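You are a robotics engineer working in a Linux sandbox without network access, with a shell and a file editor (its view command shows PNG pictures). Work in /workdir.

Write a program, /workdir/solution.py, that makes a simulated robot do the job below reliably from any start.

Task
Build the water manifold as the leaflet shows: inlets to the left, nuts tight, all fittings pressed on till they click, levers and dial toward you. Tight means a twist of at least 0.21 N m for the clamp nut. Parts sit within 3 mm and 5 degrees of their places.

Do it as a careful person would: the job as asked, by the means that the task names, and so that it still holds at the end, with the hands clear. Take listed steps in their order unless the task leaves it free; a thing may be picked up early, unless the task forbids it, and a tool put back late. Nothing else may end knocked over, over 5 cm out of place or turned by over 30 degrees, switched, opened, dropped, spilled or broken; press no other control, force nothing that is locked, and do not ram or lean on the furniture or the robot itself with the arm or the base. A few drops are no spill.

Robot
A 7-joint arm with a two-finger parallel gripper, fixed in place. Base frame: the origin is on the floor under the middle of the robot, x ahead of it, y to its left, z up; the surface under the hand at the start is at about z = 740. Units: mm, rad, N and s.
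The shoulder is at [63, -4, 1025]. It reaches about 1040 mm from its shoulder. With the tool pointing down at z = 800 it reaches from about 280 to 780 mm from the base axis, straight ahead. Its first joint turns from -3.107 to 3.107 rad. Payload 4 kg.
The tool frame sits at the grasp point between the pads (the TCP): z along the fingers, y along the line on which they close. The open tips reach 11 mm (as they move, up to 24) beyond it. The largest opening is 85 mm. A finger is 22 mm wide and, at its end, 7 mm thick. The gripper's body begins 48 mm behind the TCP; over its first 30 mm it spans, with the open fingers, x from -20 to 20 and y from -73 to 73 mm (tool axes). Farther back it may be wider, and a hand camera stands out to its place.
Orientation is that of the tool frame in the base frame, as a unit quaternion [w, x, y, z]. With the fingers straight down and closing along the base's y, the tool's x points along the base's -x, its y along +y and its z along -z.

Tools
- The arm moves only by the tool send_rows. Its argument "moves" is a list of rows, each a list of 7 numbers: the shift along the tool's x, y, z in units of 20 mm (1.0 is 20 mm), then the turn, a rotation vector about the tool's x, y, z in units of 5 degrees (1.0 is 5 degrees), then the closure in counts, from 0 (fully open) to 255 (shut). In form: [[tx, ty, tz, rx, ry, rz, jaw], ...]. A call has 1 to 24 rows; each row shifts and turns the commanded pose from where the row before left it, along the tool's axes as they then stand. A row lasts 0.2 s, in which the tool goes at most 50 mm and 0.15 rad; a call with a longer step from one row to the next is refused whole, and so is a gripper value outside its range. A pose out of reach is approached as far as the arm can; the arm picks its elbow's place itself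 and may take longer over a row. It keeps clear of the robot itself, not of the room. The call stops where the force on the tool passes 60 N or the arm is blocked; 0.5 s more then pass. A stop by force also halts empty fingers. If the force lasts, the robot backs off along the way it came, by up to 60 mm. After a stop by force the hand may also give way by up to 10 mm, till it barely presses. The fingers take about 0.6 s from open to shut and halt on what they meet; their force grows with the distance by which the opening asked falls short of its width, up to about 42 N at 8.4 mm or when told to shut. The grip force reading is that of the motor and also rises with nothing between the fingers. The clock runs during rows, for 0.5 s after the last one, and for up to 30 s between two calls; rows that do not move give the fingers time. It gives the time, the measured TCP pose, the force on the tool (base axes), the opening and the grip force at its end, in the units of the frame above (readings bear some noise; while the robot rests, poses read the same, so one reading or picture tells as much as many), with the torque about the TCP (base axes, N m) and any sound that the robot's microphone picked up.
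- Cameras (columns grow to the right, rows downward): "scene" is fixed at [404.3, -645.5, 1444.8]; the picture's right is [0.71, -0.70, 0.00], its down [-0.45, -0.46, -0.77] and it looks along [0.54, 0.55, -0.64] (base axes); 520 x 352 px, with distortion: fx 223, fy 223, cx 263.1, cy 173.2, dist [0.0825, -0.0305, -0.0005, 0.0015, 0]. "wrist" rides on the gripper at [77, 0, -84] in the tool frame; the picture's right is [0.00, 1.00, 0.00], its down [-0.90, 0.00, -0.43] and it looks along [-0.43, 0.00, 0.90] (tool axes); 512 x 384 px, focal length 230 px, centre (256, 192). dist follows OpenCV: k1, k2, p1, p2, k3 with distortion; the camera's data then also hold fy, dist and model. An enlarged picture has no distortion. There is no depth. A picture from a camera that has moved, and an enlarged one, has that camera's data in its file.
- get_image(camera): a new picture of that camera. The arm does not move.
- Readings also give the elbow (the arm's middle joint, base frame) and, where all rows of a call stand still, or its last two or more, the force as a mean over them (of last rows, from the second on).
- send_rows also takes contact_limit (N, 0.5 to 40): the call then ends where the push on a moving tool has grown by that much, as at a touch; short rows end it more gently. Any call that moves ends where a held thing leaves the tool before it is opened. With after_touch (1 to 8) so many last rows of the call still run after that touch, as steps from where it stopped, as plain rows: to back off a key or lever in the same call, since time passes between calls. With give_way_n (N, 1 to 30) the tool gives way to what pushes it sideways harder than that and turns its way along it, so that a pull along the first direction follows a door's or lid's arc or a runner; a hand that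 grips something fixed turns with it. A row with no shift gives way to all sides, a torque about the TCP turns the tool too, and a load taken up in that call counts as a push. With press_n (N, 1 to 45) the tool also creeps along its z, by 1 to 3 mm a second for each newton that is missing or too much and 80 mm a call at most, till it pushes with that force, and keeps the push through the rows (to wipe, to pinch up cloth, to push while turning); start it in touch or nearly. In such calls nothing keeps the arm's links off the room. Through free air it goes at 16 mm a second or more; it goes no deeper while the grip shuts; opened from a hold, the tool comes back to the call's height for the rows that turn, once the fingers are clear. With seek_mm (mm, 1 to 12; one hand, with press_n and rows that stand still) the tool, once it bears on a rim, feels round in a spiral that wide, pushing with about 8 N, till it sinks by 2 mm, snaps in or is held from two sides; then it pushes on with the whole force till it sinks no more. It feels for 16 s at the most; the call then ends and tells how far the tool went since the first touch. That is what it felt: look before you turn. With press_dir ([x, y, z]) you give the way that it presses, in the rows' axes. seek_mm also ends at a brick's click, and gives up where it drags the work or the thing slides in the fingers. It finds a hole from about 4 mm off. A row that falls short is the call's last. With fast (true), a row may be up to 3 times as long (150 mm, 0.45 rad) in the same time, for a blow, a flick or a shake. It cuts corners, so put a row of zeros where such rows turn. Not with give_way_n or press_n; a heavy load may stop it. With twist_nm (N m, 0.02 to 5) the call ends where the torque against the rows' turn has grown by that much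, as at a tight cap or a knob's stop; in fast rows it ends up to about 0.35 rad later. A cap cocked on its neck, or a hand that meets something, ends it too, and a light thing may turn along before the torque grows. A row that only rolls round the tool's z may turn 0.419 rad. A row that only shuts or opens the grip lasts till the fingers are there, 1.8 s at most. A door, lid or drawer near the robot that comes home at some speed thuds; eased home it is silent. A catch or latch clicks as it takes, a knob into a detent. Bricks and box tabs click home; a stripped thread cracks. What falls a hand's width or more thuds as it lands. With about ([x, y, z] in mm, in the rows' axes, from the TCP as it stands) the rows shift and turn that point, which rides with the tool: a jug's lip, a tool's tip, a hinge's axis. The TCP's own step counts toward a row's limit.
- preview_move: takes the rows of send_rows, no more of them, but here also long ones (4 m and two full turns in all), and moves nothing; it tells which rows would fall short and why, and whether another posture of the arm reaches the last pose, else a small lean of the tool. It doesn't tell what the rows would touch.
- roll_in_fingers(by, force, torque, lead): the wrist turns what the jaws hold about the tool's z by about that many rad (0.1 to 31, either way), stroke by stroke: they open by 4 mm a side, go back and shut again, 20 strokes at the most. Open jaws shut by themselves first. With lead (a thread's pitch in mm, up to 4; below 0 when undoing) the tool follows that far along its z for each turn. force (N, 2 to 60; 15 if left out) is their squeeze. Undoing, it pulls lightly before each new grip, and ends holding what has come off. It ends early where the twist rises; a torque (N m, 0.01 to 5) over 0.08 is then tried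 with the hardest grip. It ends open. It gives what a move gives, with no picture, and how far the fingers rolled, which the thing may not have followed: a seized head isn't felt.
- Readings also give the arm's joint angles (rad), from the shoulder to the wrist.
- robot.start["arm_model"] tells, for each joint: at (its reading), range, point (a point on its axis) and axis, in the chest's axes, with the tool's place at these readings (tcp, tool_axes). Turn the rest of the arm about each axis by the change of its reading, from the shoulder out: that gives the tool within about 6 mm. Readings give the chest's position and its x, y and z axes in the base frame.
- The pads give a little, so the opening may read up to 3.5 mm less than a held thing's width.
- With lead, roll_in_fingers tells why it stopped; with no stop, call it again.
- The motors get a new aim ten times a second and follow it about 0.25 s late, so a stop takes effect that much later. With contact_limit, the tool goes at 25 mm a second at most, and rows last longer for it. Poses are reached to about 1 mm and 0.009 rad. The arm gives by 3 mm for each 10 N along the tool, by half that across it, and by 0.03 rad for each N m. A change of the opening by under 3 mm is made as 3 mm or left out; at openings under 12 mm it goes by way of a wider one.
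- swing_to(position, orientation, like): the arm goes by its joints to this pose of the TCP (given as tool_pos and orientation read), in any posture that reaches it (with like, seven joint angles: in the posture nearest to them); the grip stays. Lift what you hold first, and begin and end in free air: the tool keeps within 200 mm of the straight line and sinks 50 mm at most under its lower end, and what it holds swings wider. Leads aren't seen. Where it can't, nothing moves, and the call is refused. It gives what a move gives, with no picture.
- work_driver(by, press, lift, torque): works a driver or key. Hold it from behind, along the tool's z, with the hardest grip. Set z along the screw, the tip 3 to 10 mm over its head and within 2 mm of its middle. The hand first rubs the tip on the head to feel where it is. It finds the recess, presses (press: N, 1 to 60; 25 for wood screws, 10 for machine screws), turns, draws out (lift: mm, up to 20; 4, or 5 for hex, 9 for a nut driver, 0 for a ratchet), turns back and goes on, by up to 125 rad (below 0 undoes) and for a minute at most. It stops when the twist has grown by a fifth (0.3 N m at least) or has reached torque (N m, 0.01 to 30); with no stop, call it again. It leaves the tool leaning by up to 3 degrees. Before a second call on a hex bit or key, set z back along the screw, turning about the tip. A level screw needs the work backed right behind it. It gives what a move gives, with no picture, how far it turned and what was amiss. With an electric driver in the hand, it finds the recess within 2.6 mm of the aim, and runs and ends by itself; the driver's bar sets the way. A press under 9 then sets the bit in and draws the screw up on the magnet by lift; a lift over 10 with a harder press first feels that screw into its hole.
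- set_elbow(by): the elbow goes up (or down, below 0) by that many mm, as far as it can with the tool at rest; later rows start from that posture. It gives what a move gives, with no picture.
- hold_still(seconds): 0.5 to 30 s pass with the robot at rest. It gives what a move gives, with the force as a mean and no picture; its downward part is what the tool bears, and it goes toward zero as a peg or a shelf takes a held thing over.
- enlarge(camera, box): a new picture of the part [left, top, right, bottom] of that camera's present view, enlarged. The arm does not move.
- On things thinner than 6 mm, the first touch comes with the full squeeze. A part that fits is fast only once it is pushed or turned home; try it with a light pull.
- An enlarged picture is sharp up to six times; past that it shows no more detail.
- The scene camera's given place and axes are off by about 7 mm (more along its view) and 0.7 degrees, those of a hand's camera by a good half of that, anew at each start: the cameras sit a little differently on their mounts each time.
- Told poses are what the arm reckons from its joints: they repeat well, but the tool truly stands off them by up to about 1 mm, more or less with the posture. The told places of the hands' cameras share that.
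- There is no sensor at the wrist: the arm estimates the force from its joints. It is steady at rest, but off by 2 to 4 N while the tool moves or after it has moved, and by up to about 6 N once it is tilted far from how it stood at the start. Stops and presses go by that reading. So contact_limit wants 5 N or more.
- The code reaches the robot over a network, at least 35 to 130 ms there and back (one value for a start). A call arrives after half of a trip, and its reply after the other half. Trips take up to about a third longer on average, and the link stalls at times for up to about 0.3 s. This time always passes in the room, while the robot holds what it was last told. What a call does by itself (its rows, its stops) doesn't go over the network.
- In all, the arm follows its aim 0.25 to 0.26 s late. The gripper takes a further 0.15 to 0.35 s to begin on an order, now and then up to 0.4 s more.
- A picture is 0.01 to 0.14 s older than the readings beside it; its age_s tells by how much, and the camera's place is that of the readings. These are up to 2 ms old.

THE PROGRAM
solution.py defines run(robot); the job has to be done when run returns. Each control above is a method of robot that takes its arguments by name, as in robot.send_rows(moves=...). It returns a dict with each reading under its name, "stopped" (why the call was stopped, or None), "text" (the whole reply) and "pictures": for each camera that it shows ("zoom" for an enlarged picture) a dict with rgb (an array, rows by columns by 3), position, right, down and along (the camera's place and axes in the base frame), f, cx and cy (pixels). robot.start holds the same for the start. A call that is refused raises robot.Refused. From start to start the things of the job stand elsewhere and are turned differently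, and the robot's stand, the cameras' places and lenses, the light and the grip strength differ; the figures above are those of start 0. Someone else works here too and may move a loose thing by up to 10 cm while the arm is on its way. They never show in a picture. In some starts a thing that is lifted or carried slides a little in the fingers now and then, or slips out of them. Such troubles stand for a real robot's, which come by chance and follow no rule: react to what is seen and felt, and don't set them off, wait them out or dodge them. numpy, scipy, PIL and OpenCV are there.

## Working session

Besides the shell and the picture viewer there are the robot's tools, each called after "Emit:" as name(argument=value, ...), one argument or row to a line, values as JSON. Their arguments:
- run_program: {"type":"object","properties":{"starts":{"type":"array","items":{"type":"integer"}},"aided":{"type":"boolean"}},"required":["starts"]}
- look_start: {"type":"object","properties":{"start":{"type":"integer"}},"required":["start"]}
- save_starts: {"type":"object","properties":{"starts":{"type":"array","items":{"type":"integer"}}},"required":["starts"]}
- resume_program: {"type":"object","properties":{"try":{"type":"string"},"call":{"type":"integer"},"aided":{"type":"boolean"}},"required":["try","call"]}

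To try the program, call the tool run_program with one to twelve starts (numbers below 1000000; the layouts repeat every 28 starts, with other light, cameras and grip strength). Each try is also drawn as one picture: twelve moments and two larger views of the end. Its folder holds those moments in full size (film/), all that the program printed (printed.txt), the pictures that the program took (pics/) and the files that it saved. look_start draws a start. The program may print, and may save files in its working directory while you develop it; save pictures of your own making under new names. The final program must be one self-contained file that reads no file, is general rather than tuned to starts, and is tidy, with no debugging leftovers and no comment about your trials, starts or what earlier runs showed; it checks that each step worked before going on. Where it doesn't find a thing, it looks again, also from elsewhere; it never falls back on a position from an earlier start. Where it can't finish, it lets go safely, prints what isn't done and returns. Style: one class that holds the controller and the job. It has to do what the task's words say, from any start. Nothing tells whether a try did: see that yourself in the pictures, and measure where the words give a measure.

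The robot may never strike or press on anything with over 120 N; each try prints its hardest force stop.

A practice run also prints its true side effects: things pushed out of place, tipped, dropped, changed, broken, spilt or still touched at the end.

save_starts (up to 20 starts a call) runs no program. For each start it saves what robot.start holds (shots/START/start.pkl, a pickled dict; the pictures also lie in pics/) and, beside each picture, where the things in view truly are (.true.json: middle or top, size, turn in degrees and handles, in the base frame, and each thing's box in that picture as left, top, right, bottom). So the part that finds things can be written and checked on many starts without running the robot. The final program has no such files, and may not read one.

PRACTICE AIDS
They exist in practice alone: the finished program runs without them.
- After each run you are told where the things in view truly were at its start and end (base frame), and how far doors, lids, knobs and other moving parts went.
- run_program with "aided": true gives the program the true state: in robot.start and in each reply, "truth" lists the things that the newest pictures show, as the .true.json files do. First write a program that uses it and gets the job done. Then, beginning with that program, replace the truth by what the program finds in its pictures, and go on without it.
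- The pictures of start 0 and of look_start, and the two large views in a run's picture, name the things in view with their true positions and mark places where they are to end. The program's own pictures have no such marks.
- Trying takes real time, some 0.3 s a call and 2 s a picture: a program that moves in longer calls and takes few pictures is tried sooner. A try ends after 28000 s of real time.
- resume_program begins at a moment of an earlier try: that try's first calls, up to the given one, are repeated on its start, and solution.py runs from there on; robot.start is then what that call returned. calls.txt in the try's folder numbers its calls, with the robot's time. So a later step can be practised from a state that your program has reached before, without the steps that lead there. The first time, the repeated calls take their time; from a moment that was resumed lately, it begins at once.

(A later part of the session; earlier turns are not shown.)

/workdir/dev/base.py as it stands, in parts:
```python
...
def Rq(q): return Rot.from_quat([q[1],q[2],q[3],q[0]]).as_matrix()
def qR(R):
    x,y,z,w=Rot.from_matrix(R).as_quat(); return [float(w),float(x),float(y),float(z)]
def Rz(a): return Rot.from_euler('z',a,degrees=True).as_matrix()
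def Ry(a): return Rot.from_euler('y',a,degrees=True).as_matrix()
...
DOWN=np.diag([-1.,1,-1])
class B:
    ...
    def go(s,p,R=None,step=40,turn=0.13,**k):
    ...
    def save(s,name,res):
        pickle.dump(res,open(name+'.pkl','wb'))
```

View /tmp/l0.png

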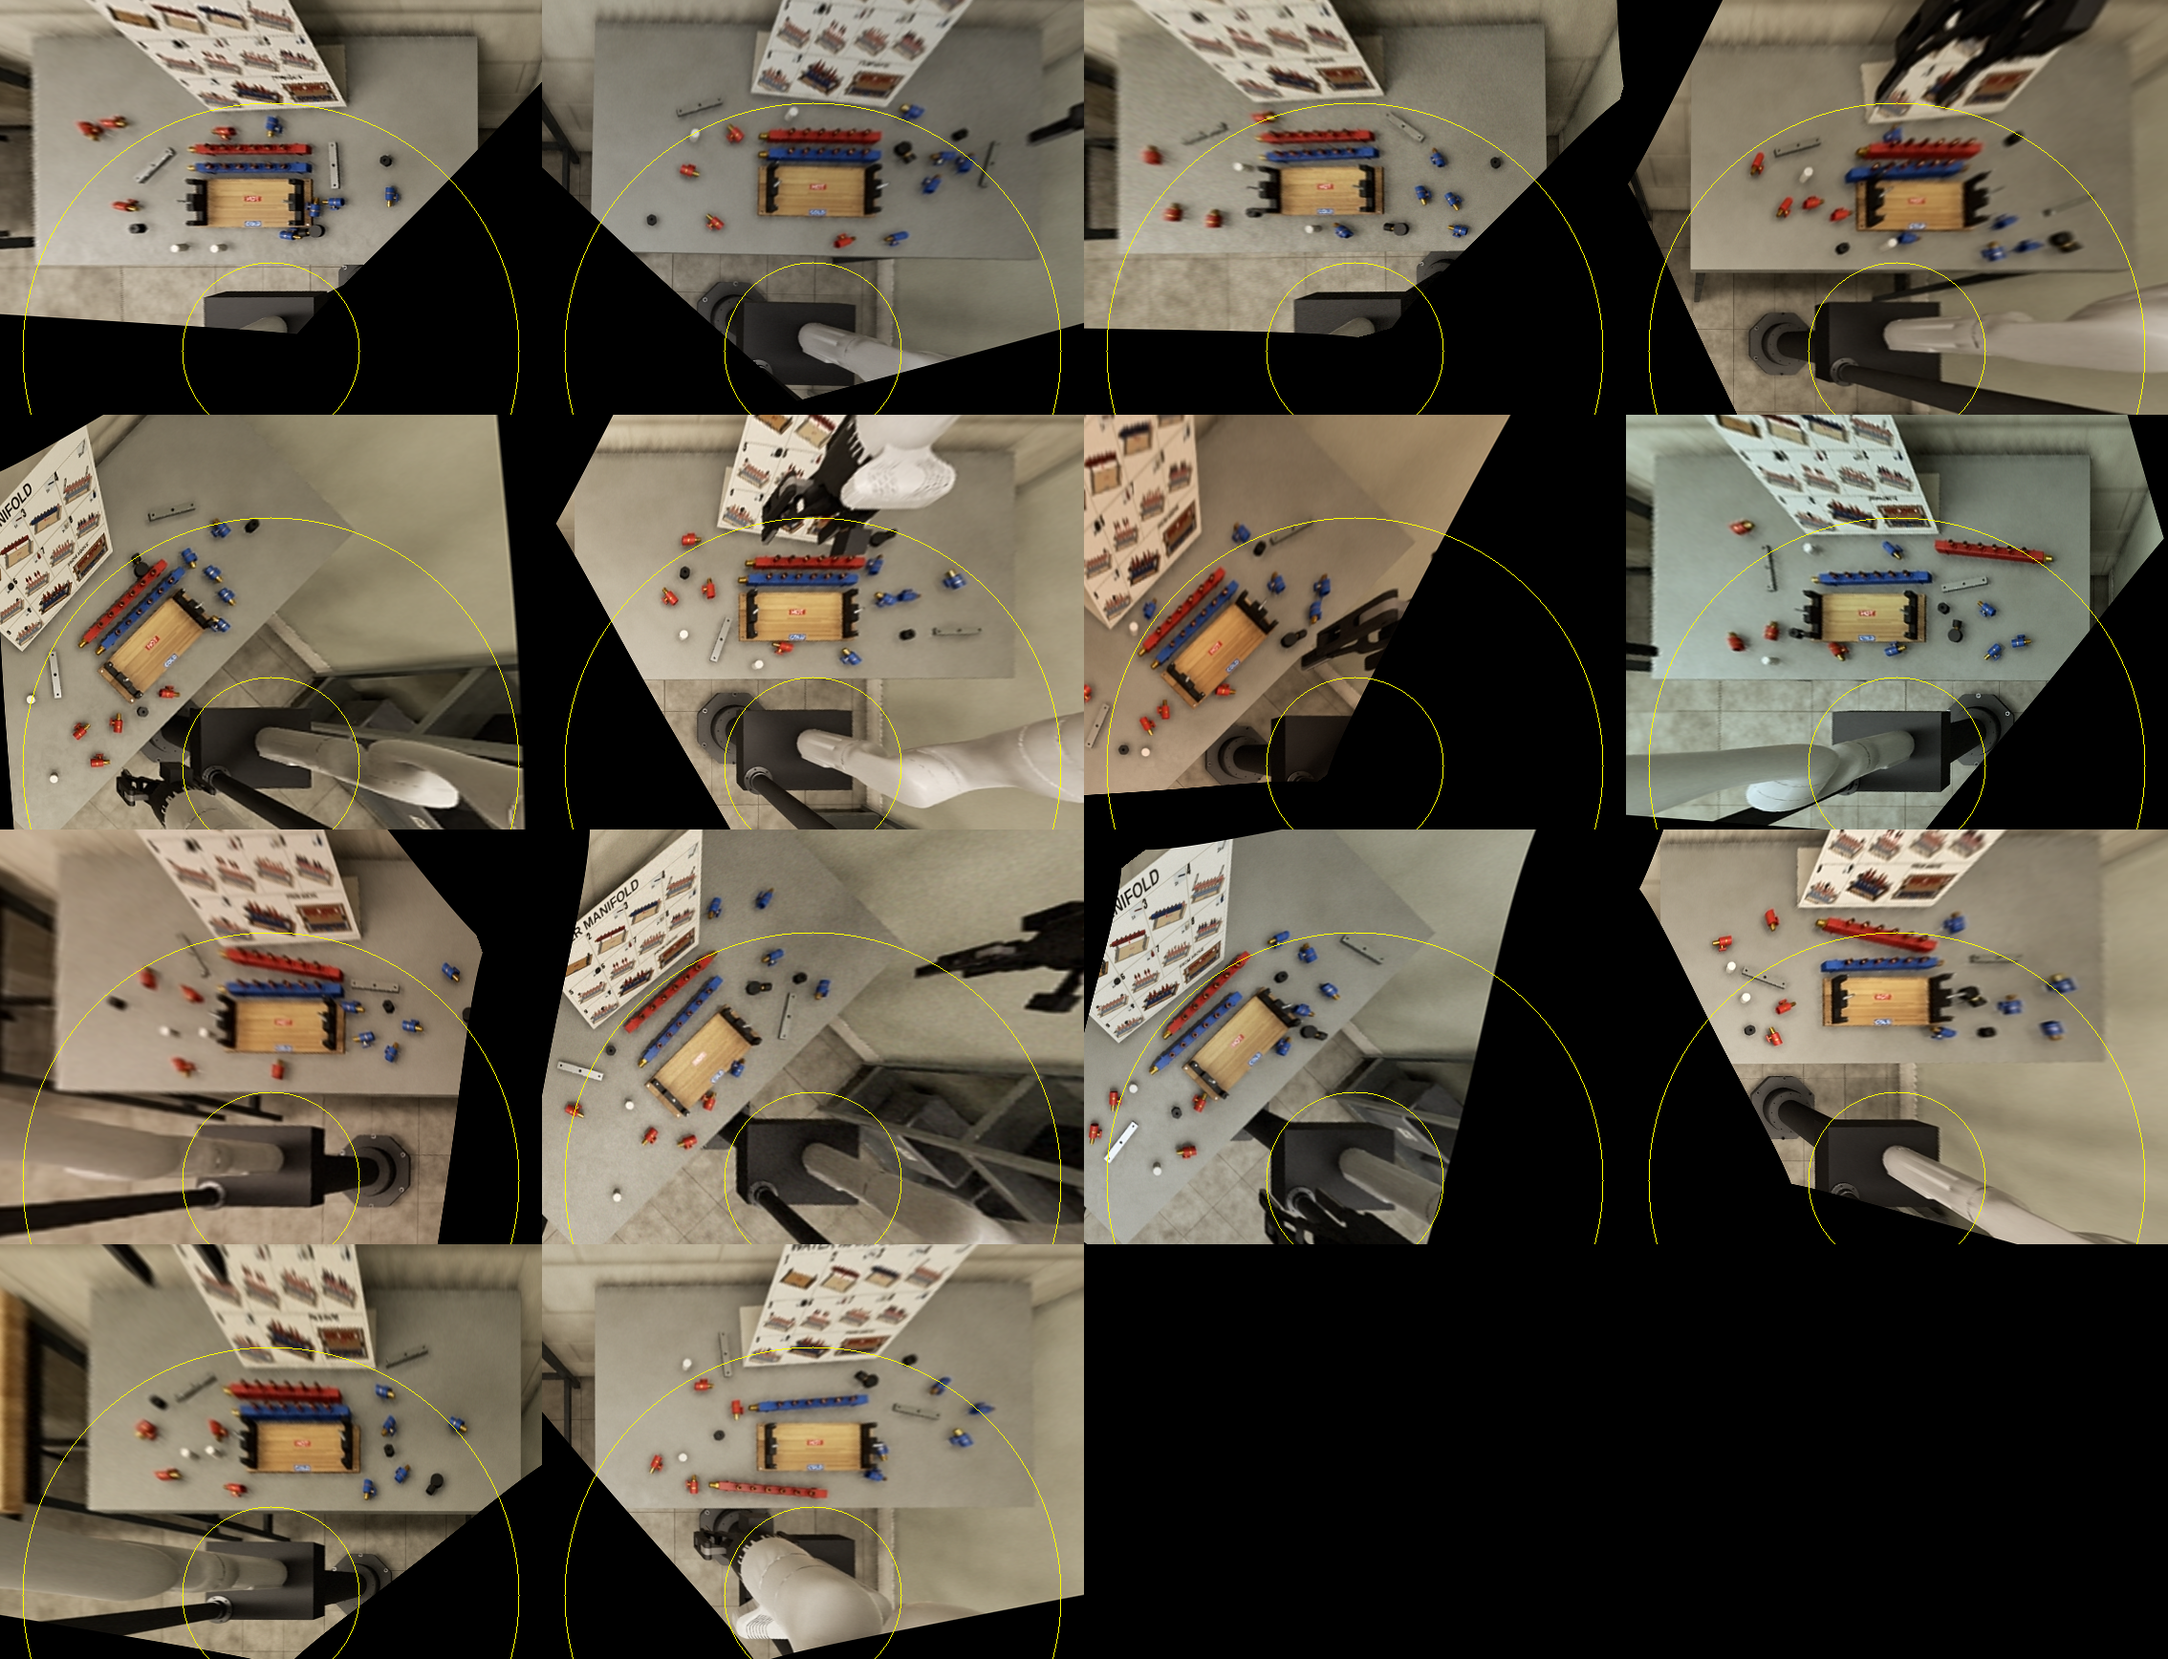

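View /tmp/l1.png

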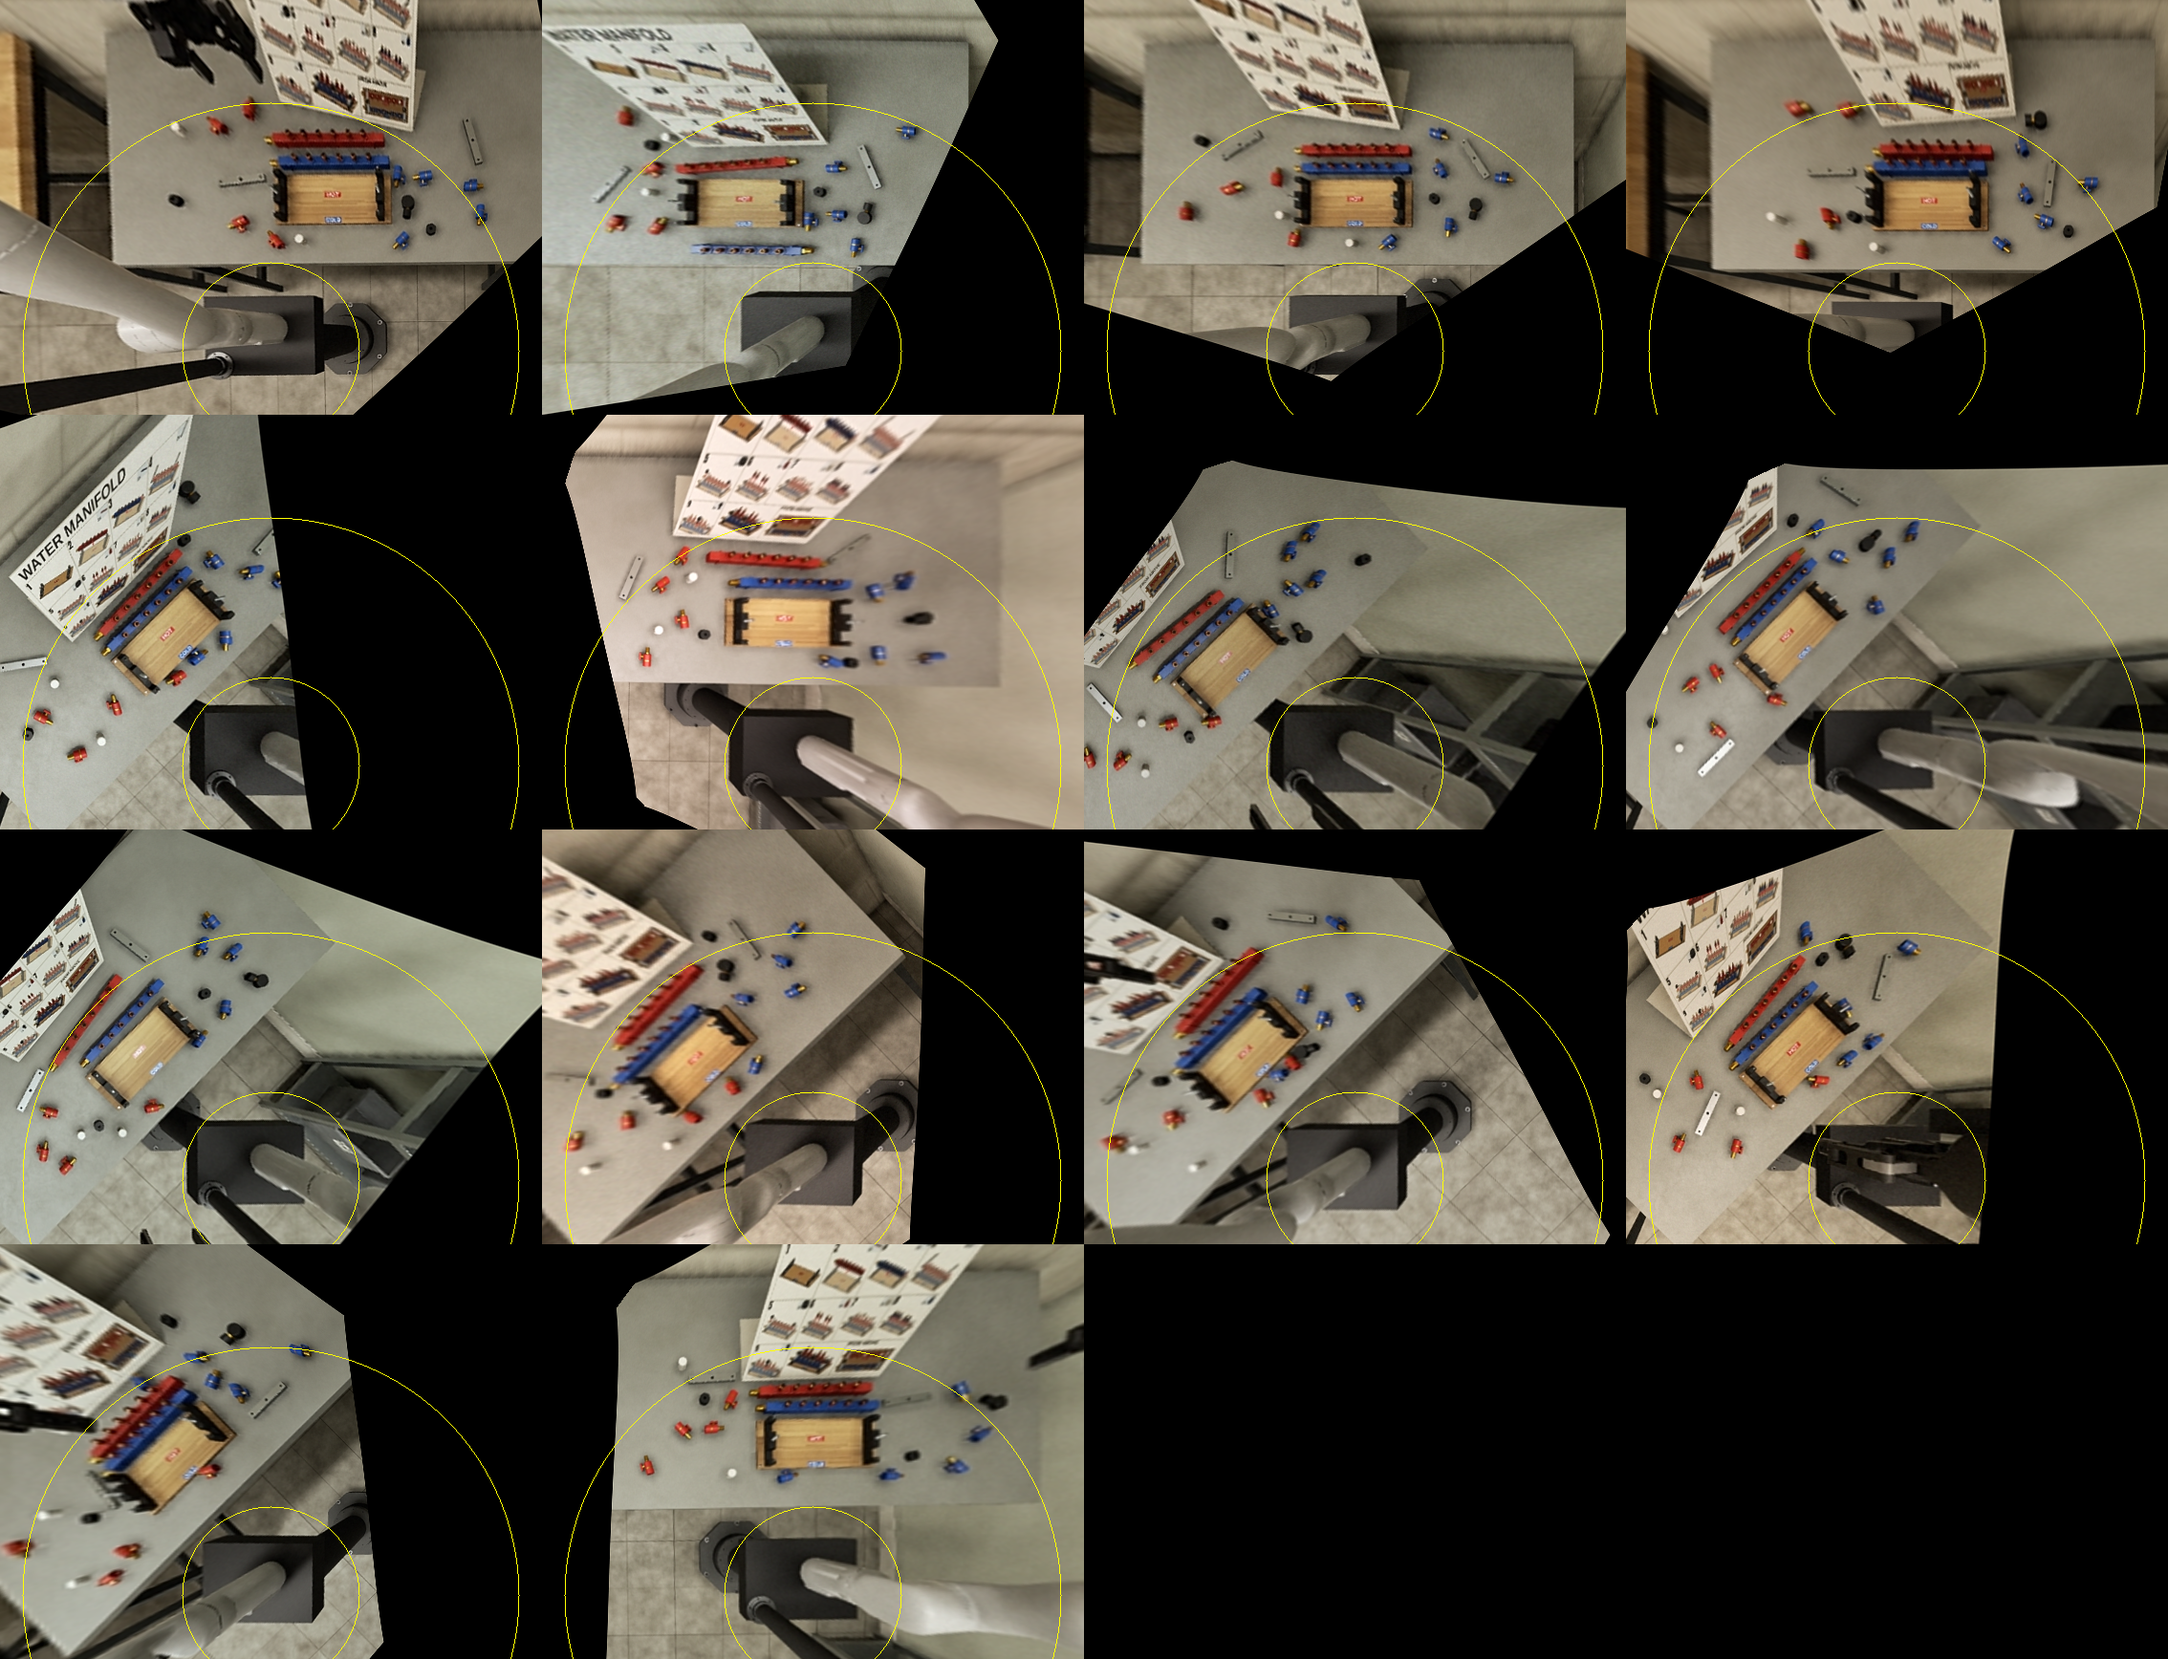

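```bash
cd /workdir; python3 - <<'E'
import pickle,numpy as np,sys
sys.path.insert(0,'dev')
from base import *
for s in range(28):
    d=pickle.load(open(f'shots/{s}/start.pkl','rb'))
    R=Rq(d['orientation']);p=np.array(d['tool_pos']);c=d['pictures']['wrist']
    C=np.array([c['right'],c['down'],c['along']]).T
    g=c['rgb'].mean(2)
    print(s,np.round(R.T@(c['position']-p),1),np.round(Rot.from_matrix(R.T@C).as_euler('xyz',degrees=True),2),np.round(d['joint angles'],2),p[2], np.round(np.median(c['rgb'][100:230].reshape(-1,3),0)))
E
cat dev/base.py > solution.py; cat >> solution.py <<'E'
def run(robot):
    b=B(robot); log=[]
    def shot(box=None):
        r=robot.get_image(camera='wrist') if box is None else robot.enlarge(camera='wrist',box=box)
        pic=list(r['pictures'].values())[0]
        log.append(dict(pic=pic,p=b.p.copy(),R=b.R.copy(),opening=b.last['opening'],q=b.last['joint angles']))
        return pic
    def zoom(P,size):
        c=log[-1]['pic'] if log[-1]['pic']['f']<240 else zoom.c
        zoom.c=c
        d=np.array(P)-c['position']; z=d@c['along']; u=256+c['f']*(d@c['right'])/z; v=192+c['f']*(d@c['down'])/z
        w=max(86,c['f']*size/z); h=w*.75
        u=np.clip(u,w/2,512-w/2); v=np.clip(v,h/2,384-h/2)
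        shot([int(u-w/2),int(v-h/2),int(u+w/2),int(v+h/2)])
    def view(P,yaw,tilt,dist,sizes):
        R=Rz(yaw)@DOWN@Ry(-tilt)
        cam=np.array([77,0,-84.]); al=np.array([-0.43,0,0.9])
        up=np.array([0.9,0,.43])
        d=al+0.25*up; d/=np.linalg.norm(d)
        p=np.array(P)-R@(cam+d*dist)
        b.go(p,R); shot()
        for Q,s in sizes: zoom(Q,s)
    L=[470,200,790];Rr=[470,-95,790]
    b.go([450,200,1000],Rz(30)@DOWN)
    view(L,20,0,230,[(L,190)])
    view(L,90,0,230,[(L,190)])
    view(L,90,45,250,[(L,190)])
    b.go(b.p+[0,0,80],Rz(90)@DOWN)
    view(L,180,0,230,[(L,190)])
    view([470,53,790],180,0,330,[(L,190),(Rr,190)])
    view(Rr,180,0,230,[(Rr,190),([371,-135,751],100),([457,-201,751],80)])
    view(Rr,270,0,230,[(Rr,190),([371,-135,751],100)])
    view(Rr,270,45,250,[(Rr,190),([371,-135,751],100)])
    b.go(b.p+[0,0,80],Rz(270)@DOWN)
    view([577,-201,745],270,0,220,[([577,-201,745],190)])
    view([590,-363,749],270,0,200,[([590,-363,749],70),([477,-382,751],80)])
    view([540,-370,749],270,45,250,[([590,-363,749],70),([477,-382,751],80)])
    b.go(b.p+[0,0,120],Rz(270)@DOWN)
    view([590,-50,770],270,0,260,[([590,-70,770],160)])
    b.go(b.p,Rz(180)@DOWN)
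    view([590,170,770],90,0,260,[([590,180,770],160)])
    view([590,190,770],30,30,260,[([590,180,770],160)])
    b.go(b.p+[0,0,50],Rz(90)@DOWN)
    view([453,433,751],90,0,200,[([453,433,751],80)])
    view([321,275,753],90,0,200,[([321,275,753],70)])
    view([321,275,753],110,35,230,[([321,275,753],70)])
    b.go([450,0,900],Rz(135)@DOWN)
    r=robot.enlarge(camera='scene',box=[70,110,200,230])
    b.go([450,0,900],Rz(225)@DOWN)
    r=robot.enlarge(camera='scene',box=[70,110,200,230])
    b.save('log',log)
E
```

```text
0 [ 76.1   0.  -84.8] [-25.62   0.13  89.87] [ 0.61  0.25 -0.16  1.46  0.04  1.44  2.37] 1081.4 [155. 143. 127.]
1 [ 77.2  -1.2 -85.1] [-2.549e+01 -8.000e-02  9.011e+01] [-0.03  0.21  0.31  1.42 -0.06  1.52 -2.8 ] 1112.2 [136. 125.  97.]
2 [ 76.9   1.7 -84.6] [-25.5   -0.11  89.98] [ 0.83  0.26 -0.08  1.41  0.02  1.47  2.23] 1092.3 [144. 132. 114.]
3 [ 76.3  -0.8 -84.7] [-2.547e+01  4.000e-02  9.013e+01] [ 0.63  0.42 -0.15  1.38  0.06  1.35  2.36] 1030.0 [157. 137. 107.]
4 [ 77.6   0.8 -84.6] [-2.540e+01 -2.000e-02  8.998e+01] [1.58 0.43 0.   1.43 0.   1.28 1.56] 1009.0 [145. 130. 106.]
5 [ 76.1   1.1 -84.8] [-25.46  -0.    89.98] [ 0.39  0.46 -0.31  1.15  0.14  1.55  2.47] 1086.8 [218. 208. 175.]
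6 [ 78.1  -0.3 -84.6] [-2.555e+01 -3.000e-02  8.999e+01] [ 1.26  0.22 -0.    1.6   0.    1.32  1.88] 1046.7 [123. 109.  85.]
7 [ 76.5  -1.1 -84.7] [-2.552e+01  2.000e-02  9.003e+01] [ 0.93  0.3  -0.04  1.59  0.01  1.25  2.17] 1017.1 [133. 122. 103.]
8 [ 76.3   0.7 -84.5] [-2.549e+01  1.000e-02  8.999e+01] [-0.02  0.22 -0.7   1.55  0.14  1.42  2.46] 1081.0 [176. 151. 124.]
9 [ 76.3   0.4 -85.1] [-2.554e+01  2.000e-02  9.004e+01] [-0.51  0.6  -0.91  1.37  0.47  1.39  2.74] 1012.6 [134. 120. 104.]
10 [ 76.4  -1.  -84.9] [-2.549e+01  2.000e-02  9.003e+01] [ 1.31  0.32  0.    1.6  -0.    1.23  1.84] 1008.3 [146. 134. 116.]
11 [ 77.2  -1.1 -84.8] [-2.548e+01  2.000e-02  8.999e+01] [-0.02  0.22  0.46  1.45 -0.1   1.49 -2.66] 1099.1 [140. 130. 107.]
12 [ 76.6   0.9 -84.5] [-2.547e+01 -4.000e-02  8.993e+01] [-0.18  0.23  0.47  1.44 -0.1   1.49 -2.49] 1098.7 [124. 117.  95.]
13 [ 76.5  -1.5 -84.7] [-2.549e+01 -7.000e-02  8.996e+01] [ 1.    0.29 -0.04  1.5   0.01  1.35  2.1 ] 1049.3 [162. 143. 120.]
14 [ 76.2  -1.  -84.8] [-2.554e+01  5.000e-02  9.000e+01] [ 0.14  0.48  0.7   1.36 -0.31  1.4  -2.59] 1030.6 [129. 113.  91.]
15 [ 77.8  -0.6 -84.7] [-2.552e+01  5.000e-02  9.004e+01] [ 0.87  0.22 -0.    1.54  0.    1.38  2.27] 1067.5 [185. 167. 146.]
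16 [ 76.5   0.1 -84.4] [-25.42   0.1   90.08] [ 0.93  0.28 -0.02  1.51  0.    1.36  2.19] 1053.5 [149. 146. 129.]
17 [ 78.    0.4 -84.8] [-2.544e+01 -1.000e-02  9.000e+01] [ 0.12  0.24  0.56  1.39 -0.13  1.55 -2.71] 1114.5 [133. 118.  92.]
18 [ 76.5   1.2 -84.6] [-2.552e+01  8.000e-02  8.992e+01] [ 0.88  0.26  0.05  1.39 -0.01  1.5   2.31] 1099.2 [156. 154. 125.]
19 [ 76.1   0.9 -84.6] [-2.543e+01 -2.000e-02  9.000e+01] [ 2.11 -0.74  1.44  1.53  0.74  1.69  2.52] 1073.0 [154. 140. 117.]
20 [ 77.6  -0.8 -84.7] [-25.58   0.11  90.14] [1.39 0.34 0.   1.48 0.   1.33 1.75] 1035.6 [154. 145. 121.]
21 [ 76.3  -1.  -84.5] [-2.556e+01  2.000e-02  8.992e+01] [ 1.66  0.17 -0.12  1.5   0.02  1.48  1.36] 1100.7 [134. 121. 104.]
22 [ 77.6   0.9 -84.7] [-2.553e+01  1.000e-02  8.997e+01] [ 1.54  0.35 -0.    1.39  0.    1.4   1.59] 1057.3 [104. 100.  87.]
23 [ 75.9   0.8 -84.5] [-2.553e+01 -3.000e-02  9.004e+01] [ 1.58  0.15 -0.    1.59  0.    1.4   1.56] 1078.9 [146. 132. 113.]
24 [ 76.2   0.7 -84.4] [-25.39  -0.1   90.12] [-0.13  0.52 -0.78  1.18  0.36  1.57  2.56] 1082.4 [160. 153. 135.]
25 [ 76.7  -0.7 -84.6] [-2.550e+01  9.000e-02  9.004e+01] [ 1.33  0.3   0.01  1.52 -0.    1.32  1.82] 1039.7 [165. 156. 135.]
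26 [ 77.6   0.3 -84.9] [-2.549e+01  5.000e-02  9.001e+01] [-0.82  0.74 -1.66  1.53  0.74  1.66  2.36] 1061.4 [136. 120.  94.]
27 [ 78.    0.1 -84.6] [-2.551e+01  1.000e-02  8.991e+01] [ 0.08  0.26  0.54  1.4  -0.13  1.51 -2.69] 1102.1 [125. 117.  95.]
```

Emit:
run_program(
  starts=[0],
)

```text
start 0: the program crashed; ended at 10 s after 18 calls; force stops 0; side effects: none; picture: runs/006_start0/film.png
truly, at the start (base frame, mm): red manifold bar middle [625.0, 53.0, 762.0], turned -90.0 degrees; blue manifold bar middle [568.0, 53.0, 762.0], turned -90.0 degrees; clamp strap middle [578.0, 359.0, 745.0], turned -48.0 degrees; clamp strap middle [577.0, -201.0, 745.0], turned -177.0 degrees; red push-fit valve middle [453.0, 433.0, 751.0], turned -12.0 degrees; red push-fit valve middle [683.0, 542.0, 751.0], turned -56.0 degrees; white stop cap middle [321.0, 275.0, 753.0], turned -38.0 degrees; red push-fit valve middle [712.0, 467.0, 751.0], turned 0.0 degrees; red push-fit valve middle [675.0, 138.0, 751.0], turned -178.0 degrees; white stop cap middle [320.0, 154.0, 753.0], turned -30.0 degrees; blue push-fit valve middle [457.0, -201.0, 751.0], turned 180.0 degrees; blue push-fit valve middle [693.0, -18.0, 751.0], turned -100.0 degrees; blue push-fit valve middle [364.0, -73.0, 751.0], turned -8.0 degrees; pressure gauge middle [371.0, -135.0, 751.0], turned 8.0 degrees; blue push-fit valve middle [477.0, -382.0, 751.0], turned -92.0 degrees; blue push-fit valve middle [448.0, -139.0, 753.0], turned -98.0 degrees
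truly, at the end (base frame, mm): red manifold bar middle [625.0, 53.0, 762.0], turned -90.0 degrees; blue manifold bar middle [568.0, 53.0, 762.0], turned -90.0 degrees; clamp strap middle [578.0, 359.0, 745.0], turned -48.0 degrees; clamp strap middle [577.0, -201.0, 745.0], turned -177.0 degrees; red push-fit valve middle [453.0, 433.0, 751.0], turned -12.0 degrees; red push-fit valve middle [683.0, 542.0, 751.0], turned -56.0 degrees; white stop cap middle [321.0, 275.0, 753.0], turned -38.0 degrees; red push-fit valve middle [712.0, 467.0, 751.0], turned 0.0 degrees; red push-fit valve middle [675.0, 138.0, 751.0], turned -178.0 degrees; white stop cap middle [320.0, 154.0, 753.0], turned -30.0 degrees; blue push-fit valve middle [457.0, -201.0, 751.0], turned 180.0 degrees; blue push-fit valve middle [693.0, -18.0, 751.0], turned -100.0 degrees; blue push-fit valve middle [364.0, -73.0, 751.0], turned -8.0 degrees; pressure gauge middle [371.0, -135.0, 751.0], turned 8.0 degrees; blue push-fit valve middle [477.0, -382.0, 751.0], turned -92.0 degrees; blue push-fit valve middle [448.0, -139.0, 753.0], turned -98.0 degrees
go [ 450  200 1000] -> [ 450.5  200.3 1000. ] err [0.11 0.03 0.02] None [-1.1, 1.1, 0.6] [0.206, 0.38, -0.377, 1.569, 0.145, 1.222, 3.058] []
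go [499.3 210.7 931.4] -> [499.3 210.6 931.6] err [-0.25  0.07  0.04] None [-1.7, 0.6, 0.4] [0.248, 0.546, -0.312, 1.532, 0.185, 1.089, 2.887] []
go [470.  231.1 931.4] -> [469.1 229.6 930.8] err [-0.16  0.49 -4.13] None [-0.6, 1.6, 0.8] [-0.082, 1.433, -2.063, 1.59, 1.408, 2.046, 3.058] []
go [470.  105.4 923. ] -> [467.4 213.  929.4] err [ -1.65 -38.58  -3.34] None [-0.5, 1.7, 0.8] [-0.154, 1.508, -2.175, 1.682, 1.431, 2.049, 3.06] []
go [ 467.4  213.  1009.4] -> [466.  212.7 939.7] err [-0.41  5.76 -3.57] None [-0.5, 1.7, -0.4] [-0.147, 1.48, -2.175, 1.665, 1.414, 2.059, 3.06] []
go [438.9 200.  931.4] -> [464.7 212.8 939.9] err [ -4.88   4.11 -93.49] None [-0.3, 1.6, -0.2] [-0.145, 1.48, -2.175, 1.67, 1.41, 2.059, 3.053] []
go [ 458.8   53.  1029.4] -> [463.  212.7 939.7] err [ -4.87   4.1  -93.  ] None [-0.4, 1.4, 0.1] [-0.147, 1.48, -2.175, 1.674, 1.407, 2.058, 3.058] []
Traceback (most recent call last):
  File "solution.py", line 65, in run
    view([470,53,790],180,0,330,[(L,190),(Rr,190)])
    ~~~~^^^^^^^^^^^^^^^^^^^^^^^^^^^^^^^^^^^^^^^^^^^
  File "solution.py", line 57, in view
    for Q,s in sizes: zoom(Q,s)
                      ~~~~^^^^^
  File "solution.py", line 49, in zoom
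    shot([int(u-w/2),int(v-h/2),int(u+w/2),int(v+h/2)])
    ~~~~^^^^^^^^^^^^^^^^^^^^^^^^^^^^^^^^^^^^^^^^^^^^^^^
  File "solution.py", line 39, in shot
    r=robot.get_image(camera='wrist') if box is None else robot.enlarge(camera='wrist',box=box)
                                                          ~~~~~~~~~~~~~^^^^^^^^^^^^^^^^^^^^^^^^
Refused: -49 is not a number from 0 to 512
```

```bash
cd /workdir; cat >> dev/base.py <<'E'

class Kin:
    def __init__(s,start):
        m=start['arm_model']; A=np.array(start['chest axes']).T; o=np.array(start['chest position'])
        s.at=np.array(m['at']); s.lim=np.array(m['range'])
        s.pt=np.array(m['point'])@A.T+o; s.ax=np.array(m['axis'])@A.T; s.ax/=np.linalg.norm(s.ax,axis=1)[:,None]
        s.p0=np.array(start['tool_pos'],float); s.R0=Rq(start['orientation'])
    def fk(s,q):
        Rs=Rot.from_rotvec(s.ax*(q-s.at)[:,None]).as_matrix()
        R=np.eye(3);t=np.zeros(3);P=np.zeros((7,3));A=np.zeros((7,3))
        for i in range(7):
            P[i]=R@s.pt[i]+t;A[i]=R@s.ax[i]
            R=R@Rs[i]; t=P[i]-R@s.pt[i]
        return R@s.p0+t,R@s.R0,P,A
    def ik(s,p,R,q=None):
        if q is None:
            w=p-310*R[:,2]-s.pt[1]; az=np.arctan2(w[1],w[0]); d=min(np.linalg.norm(w),730)
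            q4=np.arccos((d*d-421**2-314**2)/(2*421*314))
            q2=np.arctan2(np.hypot(*w[:2]),w[2])-np.arctan2(314*np.sin(q4),421+314*np.cos(q4))
            best=None
            for q7 in (-2,0,2):
                r=s.ik(p,R,np.array([az,q2,0,q4,0,1.,q7]))
                if r is not None and (best is None or abs(r[4])<abs(best[4])): best=r
            return best
        q=q.copy();F=[0,1,3,4,5,6]
        for it in range(60):
            pp,RR,P,A=s.fk(q)
            e=np.r_[(p-pp)/300,Rot.from_matrix(R@RR.T).as_rotvec()]
            if np.abs(e).max()<1e-4:
                q=(q+np.pi)%(2*np.pi)-np.pi
                return q if np.all((q>s.lim[:,0])&(q<s.lim[:,1])) else None
            J=np.vstack([np.cross(A,pp-P).T/300,A.T])[:,F]
            d=np.linalg.solve(J.T@J+1e-4*np.eye(6),J.T@e); q[F]+=d*min(1,.5/np.abs(d).max())
        return None
def swing(b,p,R):
    q=b.k.ik(np.array(p,float),R)
    if q is None: print('no ik',p); return False
    t=b.last['t']
    try: b.last=b.r.swing_to(position=[float(v) for v in p],orientation=qR(R),like=[float(v) for v in q])
    except b.r.Refused as e: print('refused',e,np.round(q,2)); return False
    b.p=np.array(b.last['tool_pos'],float); b.R=Rq(b.last['orientation'])
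    print('swing',np.round(p),'err',np.round(b.p-p,1),np.round(np.degrees(Rot.from_matrix(b.R.T@R).as_rotvec()),2),np.round(q,2),np.round(b.last['joint angles']-q,2),'dt',round(b.last['t']-t,1),b.last['stopped'])
    return True
E
cat dev/base.py > solution.py; cat >> solution.py <<'E'
def run(robot):
    b=B(robot); b.k=Kin(robot.start); log=[]
    def shot(box=None):
        r=robot.get_image(camera='wrist') if box is None else robot.enlarge(camera='wrist',box=box)
        pic=list(r['pictures'].values())[0]
        log.append(dict(pic=pic,p=b.p.copy(),R=b.R.copy(),opening=b.last['opening'],q=b.last['joint angles']))
        return pic
    def zoom(P,size):
        c=log[-1]['pic'] if log[-1]['pic']['f']<240 else zoom.c
        zoom.c=c
        d=np.array(P)-c['position']; z=d@c['along']; u=256+c['f']*(d@c['right'])/z; v=192+c['f']*(d@c['down'])/z
        w=np.clip(c['f']*size/z,88,500); h=w*.75
        u=np.clip(u,w/2,512-w/2); v=np.clip(v,h/2,384-h/2)
        shot([int(u-w/2),int(v-h/2),int(u+w/2),int(v+h/2)])
    def view(P,yaw,tilt,dist,sizes):
        R=Rz(yaw)@DOWN@Ry(-tilt)
        cam=np.array([77,0,-84.]); al=np.array([-0.43,0,0.9])
        up=np.array([0.9,0,.43])
        d=al+0.25*up; d/=np.linalg.norm(d)
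        p=np.array(P)-R@(cam+d*dist)
        if not swing(b,p,R): return
        b.last=robot.hold_still(seconds=0.5); b.p=np.array(b.last['tool_pos'],float); b.R=Rq(b.last['orientation'])
        shot()
        for Q,s in sizes: zoom(Q,s)
    L=[470,200,790];Rr=[470,-95,790]
    view(L,0,0,230,[(L,220)])
    view(L,-90,0,230,[(L,190)])
    view(L,-90,45,280,[(L,190)])
    view(L,180,0,230,[(L,220)])
    view(L,90,0,230,[(L,190)])
    view([470,53,790],180,0,330,[(L,220),(Rr,220)])
    view(Rr,180,0,230,[(Rr,220),([371,-135,751],110),([457,-201,751],90)])
    view(Rr,270,0,230,[(Rr,190),([371,-135,751],110)])
    view(Rr,90,0,230,[(Rr,190),([371,-135,751],110)])
    view(Rr,90,45,280,[(Rr,190),([371,-135,751],110)])
    view([577,-201,745],90,0,260,[([577,-201,745],190)])
    view([590,-363,749],90,0,220,[([590,-363,749],70),([477,-382,751],90)])
    view([540,-370,749],90,45,270,[([590,-363,749],70),([477,-382,751],90)])
    view([590,-50,770],90,0,280,[([590,-70,770],180)])
    view([590,170,770],270,0,280,[([590,180,770],180)])
    view([590,190,770],-10,30,260,[([590,180,770],160)])
    view([453,433,751],-90,0,220,[([453,433,751],90)])
    view([321,275,753],-90,0,220,[([321,275,753],70)])
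    view([321,275,753],-90,35,230,[([321,275,753],70)])
    swing(b,[450,0,900],Rz(135)@DOWN)
    r=robot.enlarge(camera='scene',box=[70,110,200,230])
    swing(b,[450,0,900],Rz(225)@DOWN)
    r=robot.enlarge(camera='scene',box=[70,110,200,230])
    b.save('log',log)
    for row in [[0,0,0]]*2+[[.5,0,0],[0,0,0],[-.5,0,0],[.025,0,0],[.025,0,0],[.025,0,0],[-.025,0,0],[-.025,0,0],[-.025,0,0],[0,.01,0],[0,.01,0],[0,.01,0],[0,0,2],[0,0,0],[0,0,-2],[0,0,0]]:
        p=np.array(b.last['tool_pos']);R=Rq(b.last['orientation'])
        b.last=robot.send_rows(moves=[row+[0,0,0,0]])
        print(np.array(row)*20,np.round(b.R.T@(b.last['tool_pos']-p),2),b.last['orientation'],b.last['force'])
    for j in (50,100,150,180,200,220,255):
        b.last=robot.send_rows(moves=[[0]*6+[j]]); print(j,b.last['opening'],b.last['finger_force'],b.last['t'])
        if j in (100,180,255): shot()
    b.save('log',log)
E
```

```text
(no output)
```

Emit:
run_program(
  starts=[0],
)

```text
start 0: the program ran to its end; ended at 130 s after 111 calls; force stops 0; side effects: none; picture: runs/007_start0/film.png
truly, at the start (base frame, mm): red manifold bar middle [625.0, 53.0, 762.0], turned -90.0 degrees; blue manifold bar middle [568.0, 53.0, 762.0], turned -90.0 degrees; clamp strap middle [578.0, 359.0, 745.0], turned -48.0 degrees; clamp strap middle [577.0, -201.0, 745.0], turned -177.0 degrees; red push-fit valve middle [453.0, 433.0, 751.0], turned -12.0 degrees; red push-fit valve middle [683.0, 542.0, 751.0], turned -56.0 degrees; white stop cap middle [321.0, 275.0, 753.0], turned -38.0 degrees; red push-fit valve middle [712.0, 467.0, 751.0], turned 0.0 degrees; red push-fit valve middle [675.0, 138.0, 751.0], turned -178.0 degrees; white stop cap middle [320.0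, 154.0, 753.0], turned -30.0 degrees; blue push-fit valve middle [457.0, -201.0, 751.0], turned 180.0 degrees; blue push-fit valve middle [693.0, -18.0, 751.0], turned -100.0 degrees; blue push-fit valve middle [364.0, -73.0, 751.0], turned -8.0 degrees; pressure gauge middle [371.0, -135.0, 751.0], turned 8.0 degrees; blue push-fit valve middle [477.0, -382.0, 751.0], turned -92.0 degrees; blue push-fit valve middle [448.0, -139.0, 753.0], turned -98.0 degrees
truly, at the end (base frame, mm): red manifold bar middle [625.0, 53.0, 762.0], turned -90.0 degrees; blue manifold bar middle [568.0, 53.0, 762.0], turned -90.0 degrees; clamp strap middle [578.0, 359.0, 745.0], turned -48.0 degrees; clamp strap middle [577.0, -201.0, 745.0], turned -177.0 degrees; red push-fit valve middle [683.0, 542.0, 751.0], turned -56.0 degrees; white stop cap middle [321.0, 275.0, 753.0], turned -38.0 degrees; red push-fit valve middle [712.0, 467.0, 751.0], turned 0.0 degrees; red push-fit valve middle [675.0, 138.0, 751.0], turned -178.0 degrees; white stop cap middle [320.0, 154.0, 753.0], turned -30.0 degrees; blue push-fit valve middle [457.0, -201.0, 751.0], turned 180.0 degrees; blue push-fit valve middle [693.0, -18.0, 751.0], turned -100.0 degrees; blue push-fit valve middle [364.0, -73.0, 751.0], turned -8.0 degrees; pressure gauge middle [371.0, -135.0, 751.0], turned 8.0 degrees; blue push-fit valve middle [477.0, -382.0, 751.0], turned -92.0 degrees; blue push-fit valve middle [448.0, -139.0, 753.0], turned -98.0 degrees; clamp nut middle [381.0, 410.0, 749.0], turned 65.0 degrees
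  -0.03 -0.    0.02  0.   -0.01] dt 9.1 None
swing [527. 201. 930.] err [-0.4  0.4  0.2] [-0.04  0.03  0.03] [0.62 0.39 0.   1.94 0.74 0.56 1.75] [-0.02  0.   -0.03 -0.    0.01  0.01 -0.01] dt 3.1 None
swing [453. 400. 883.] err [-0.2 -0.2 -0.3] [ 0.16 -0.16  0.16] [0.79 0.73 0.   1.32 0.   1.09 0.78] [-0.02 -0.   -0.04  0.01  0.03 -0.01 -0.02] dt 3.8 None
swing [321. 242. 885.] err [ 0.1  0.2 -0.1] [0.   0.   0.16] [0.74 0.34 0.   2.04 0.   0.76 0.83] [-0.01  0.   -0.01 -0.    0.    0.   -0.  ] dt 2.8 None
swing [321. 331. 887.] err [ 0.2  0.5 -0.6] [-0.23 -0.    0.07] [1.09 0.82 0.   1.33 0.27 1.55 0.4 ] [-0.  0.  0. -0. -0.  0.  0.] dt 3.3 None
swing [450   0 900] err [0.6 0.2 0.1] [ 0.    0.   -0.03] [-0.    0.37  0.    1.92 -0.    0.85 -0.78] [-0.  0. -0.  0.  0. -0. -0.] dt 4.3 None
swing [450   0 900] err [-0.2  0.4  0.1] [-0.15  0.06  0.18] [-0.    0.37  0.    1.92  0.    0.85  0.79] [ 0.  0.  0. -0. -0.  0.  0.] dt 5.4 None
[0 0 0] [0. 0. 0.] [-0.001, 0.923, 0.384, -0.001] [-0.4, 0.4, 1.3]
[0 0 0] [0. 0. 0.] [-0.001, 0.923, 0.384, -0.001] [-0.5, 0.3, 1.5]
[10.  0.  0.] [ 9.97  0.53 -0.21] [0.0, 0.924, 0.383, -0.002] [-0.9, 0.0, -0.1]
[0 0 0] [-0.14 -0.14  0.1 ] [-0.001, 0.923, 0.384, -0.001] [-0.7, 0.0, 0.0]
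[-10.   0.   0.] [-9.76 -0.45  0.31] [-0.001, 0.923, 0.384, -0.001] [0.3, 0.4, 0.1]
[0.5 0.  0. ] [ 0.21  0.07 -0.1 ] [-0.001, 0.923, 0.384, -0.001] [0.2, 0.4, 0.1]
[0.5 0.  0. ] [ 0.85  0.   -0.  ] [-0.001, 0.923, 0.384, -0.002] [-0.4, 0.4, 0.3]
[0.5 0.  0. ] [-0.07  0.07 -0.  ] [-0.001, 0.923, 0.384, -0.001] [-0.5, 0.3, 0.4]
[-0.5  0.   0. ] [0. 0. 0.] [-0.001, 0.923, 0.384, -0.001] [-0.3, 0.3, 0.3]
[-0.5  0.   0. ] [-1.13 -0.14  0.  ] [-0.001, 0.923, 0.384, -0.001] [-0.3, 0.6, 0.3]
[-0.5  0.   0. ] [ 0.07 -0.07 -0.1 ] [-0.001, 0.923, 0.384, -0.001] [-0.3, 0.6, 0.5]
[0.  0.2 0. ] [ 0.14  1.27 -0.  ] [-0.001, 0.924, 0.383, -0.002] [-0.4, 0.1, 0.4]
[0.  0.2 0. ] [ 0.07 -0.07  0.  ] [-0.001, 0.923, 0.384, -0.001] [-0.5, 0.2, 0.5]
[0.  0.2 0. ] [0. 0. 0.] [-0.001, 0.923, 0.384, -0.001] [-0.6, 0.3, 0.4]
[ 0  0 40] [-0.17 -0.11 40.3 ] [-0.001, 0.923, 0.384, -0.002] [-2.6, 1.3, 0.4]
[0 0 0] [-0.07 -0.07 -0.3 ] [-0.001, 0.923, 0.384, -0.001] [-2.6, 1.1, 0.4]
[  0   0 -40] [-4.00e-02 -2.50e-01 -4.04e+01] [-0.001, 0.924, 0.383, 0.0] [-1.1, 1.6, 0.2]
[0 0 0] [0.   0.14 0.6 ] [-0.001, 0.923, 0.384, -0.001] [-1.2, 1.6, 0.0]
50 68.0 0.0 122.7
100 52.1 0.0 123.9
150 35.3 0.1 125.1
180 25.2 0.0 126.3
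200 17.9 0.1 127.6
220 11.2 0.0 128.5
255 0.0 31.6 129.7
```

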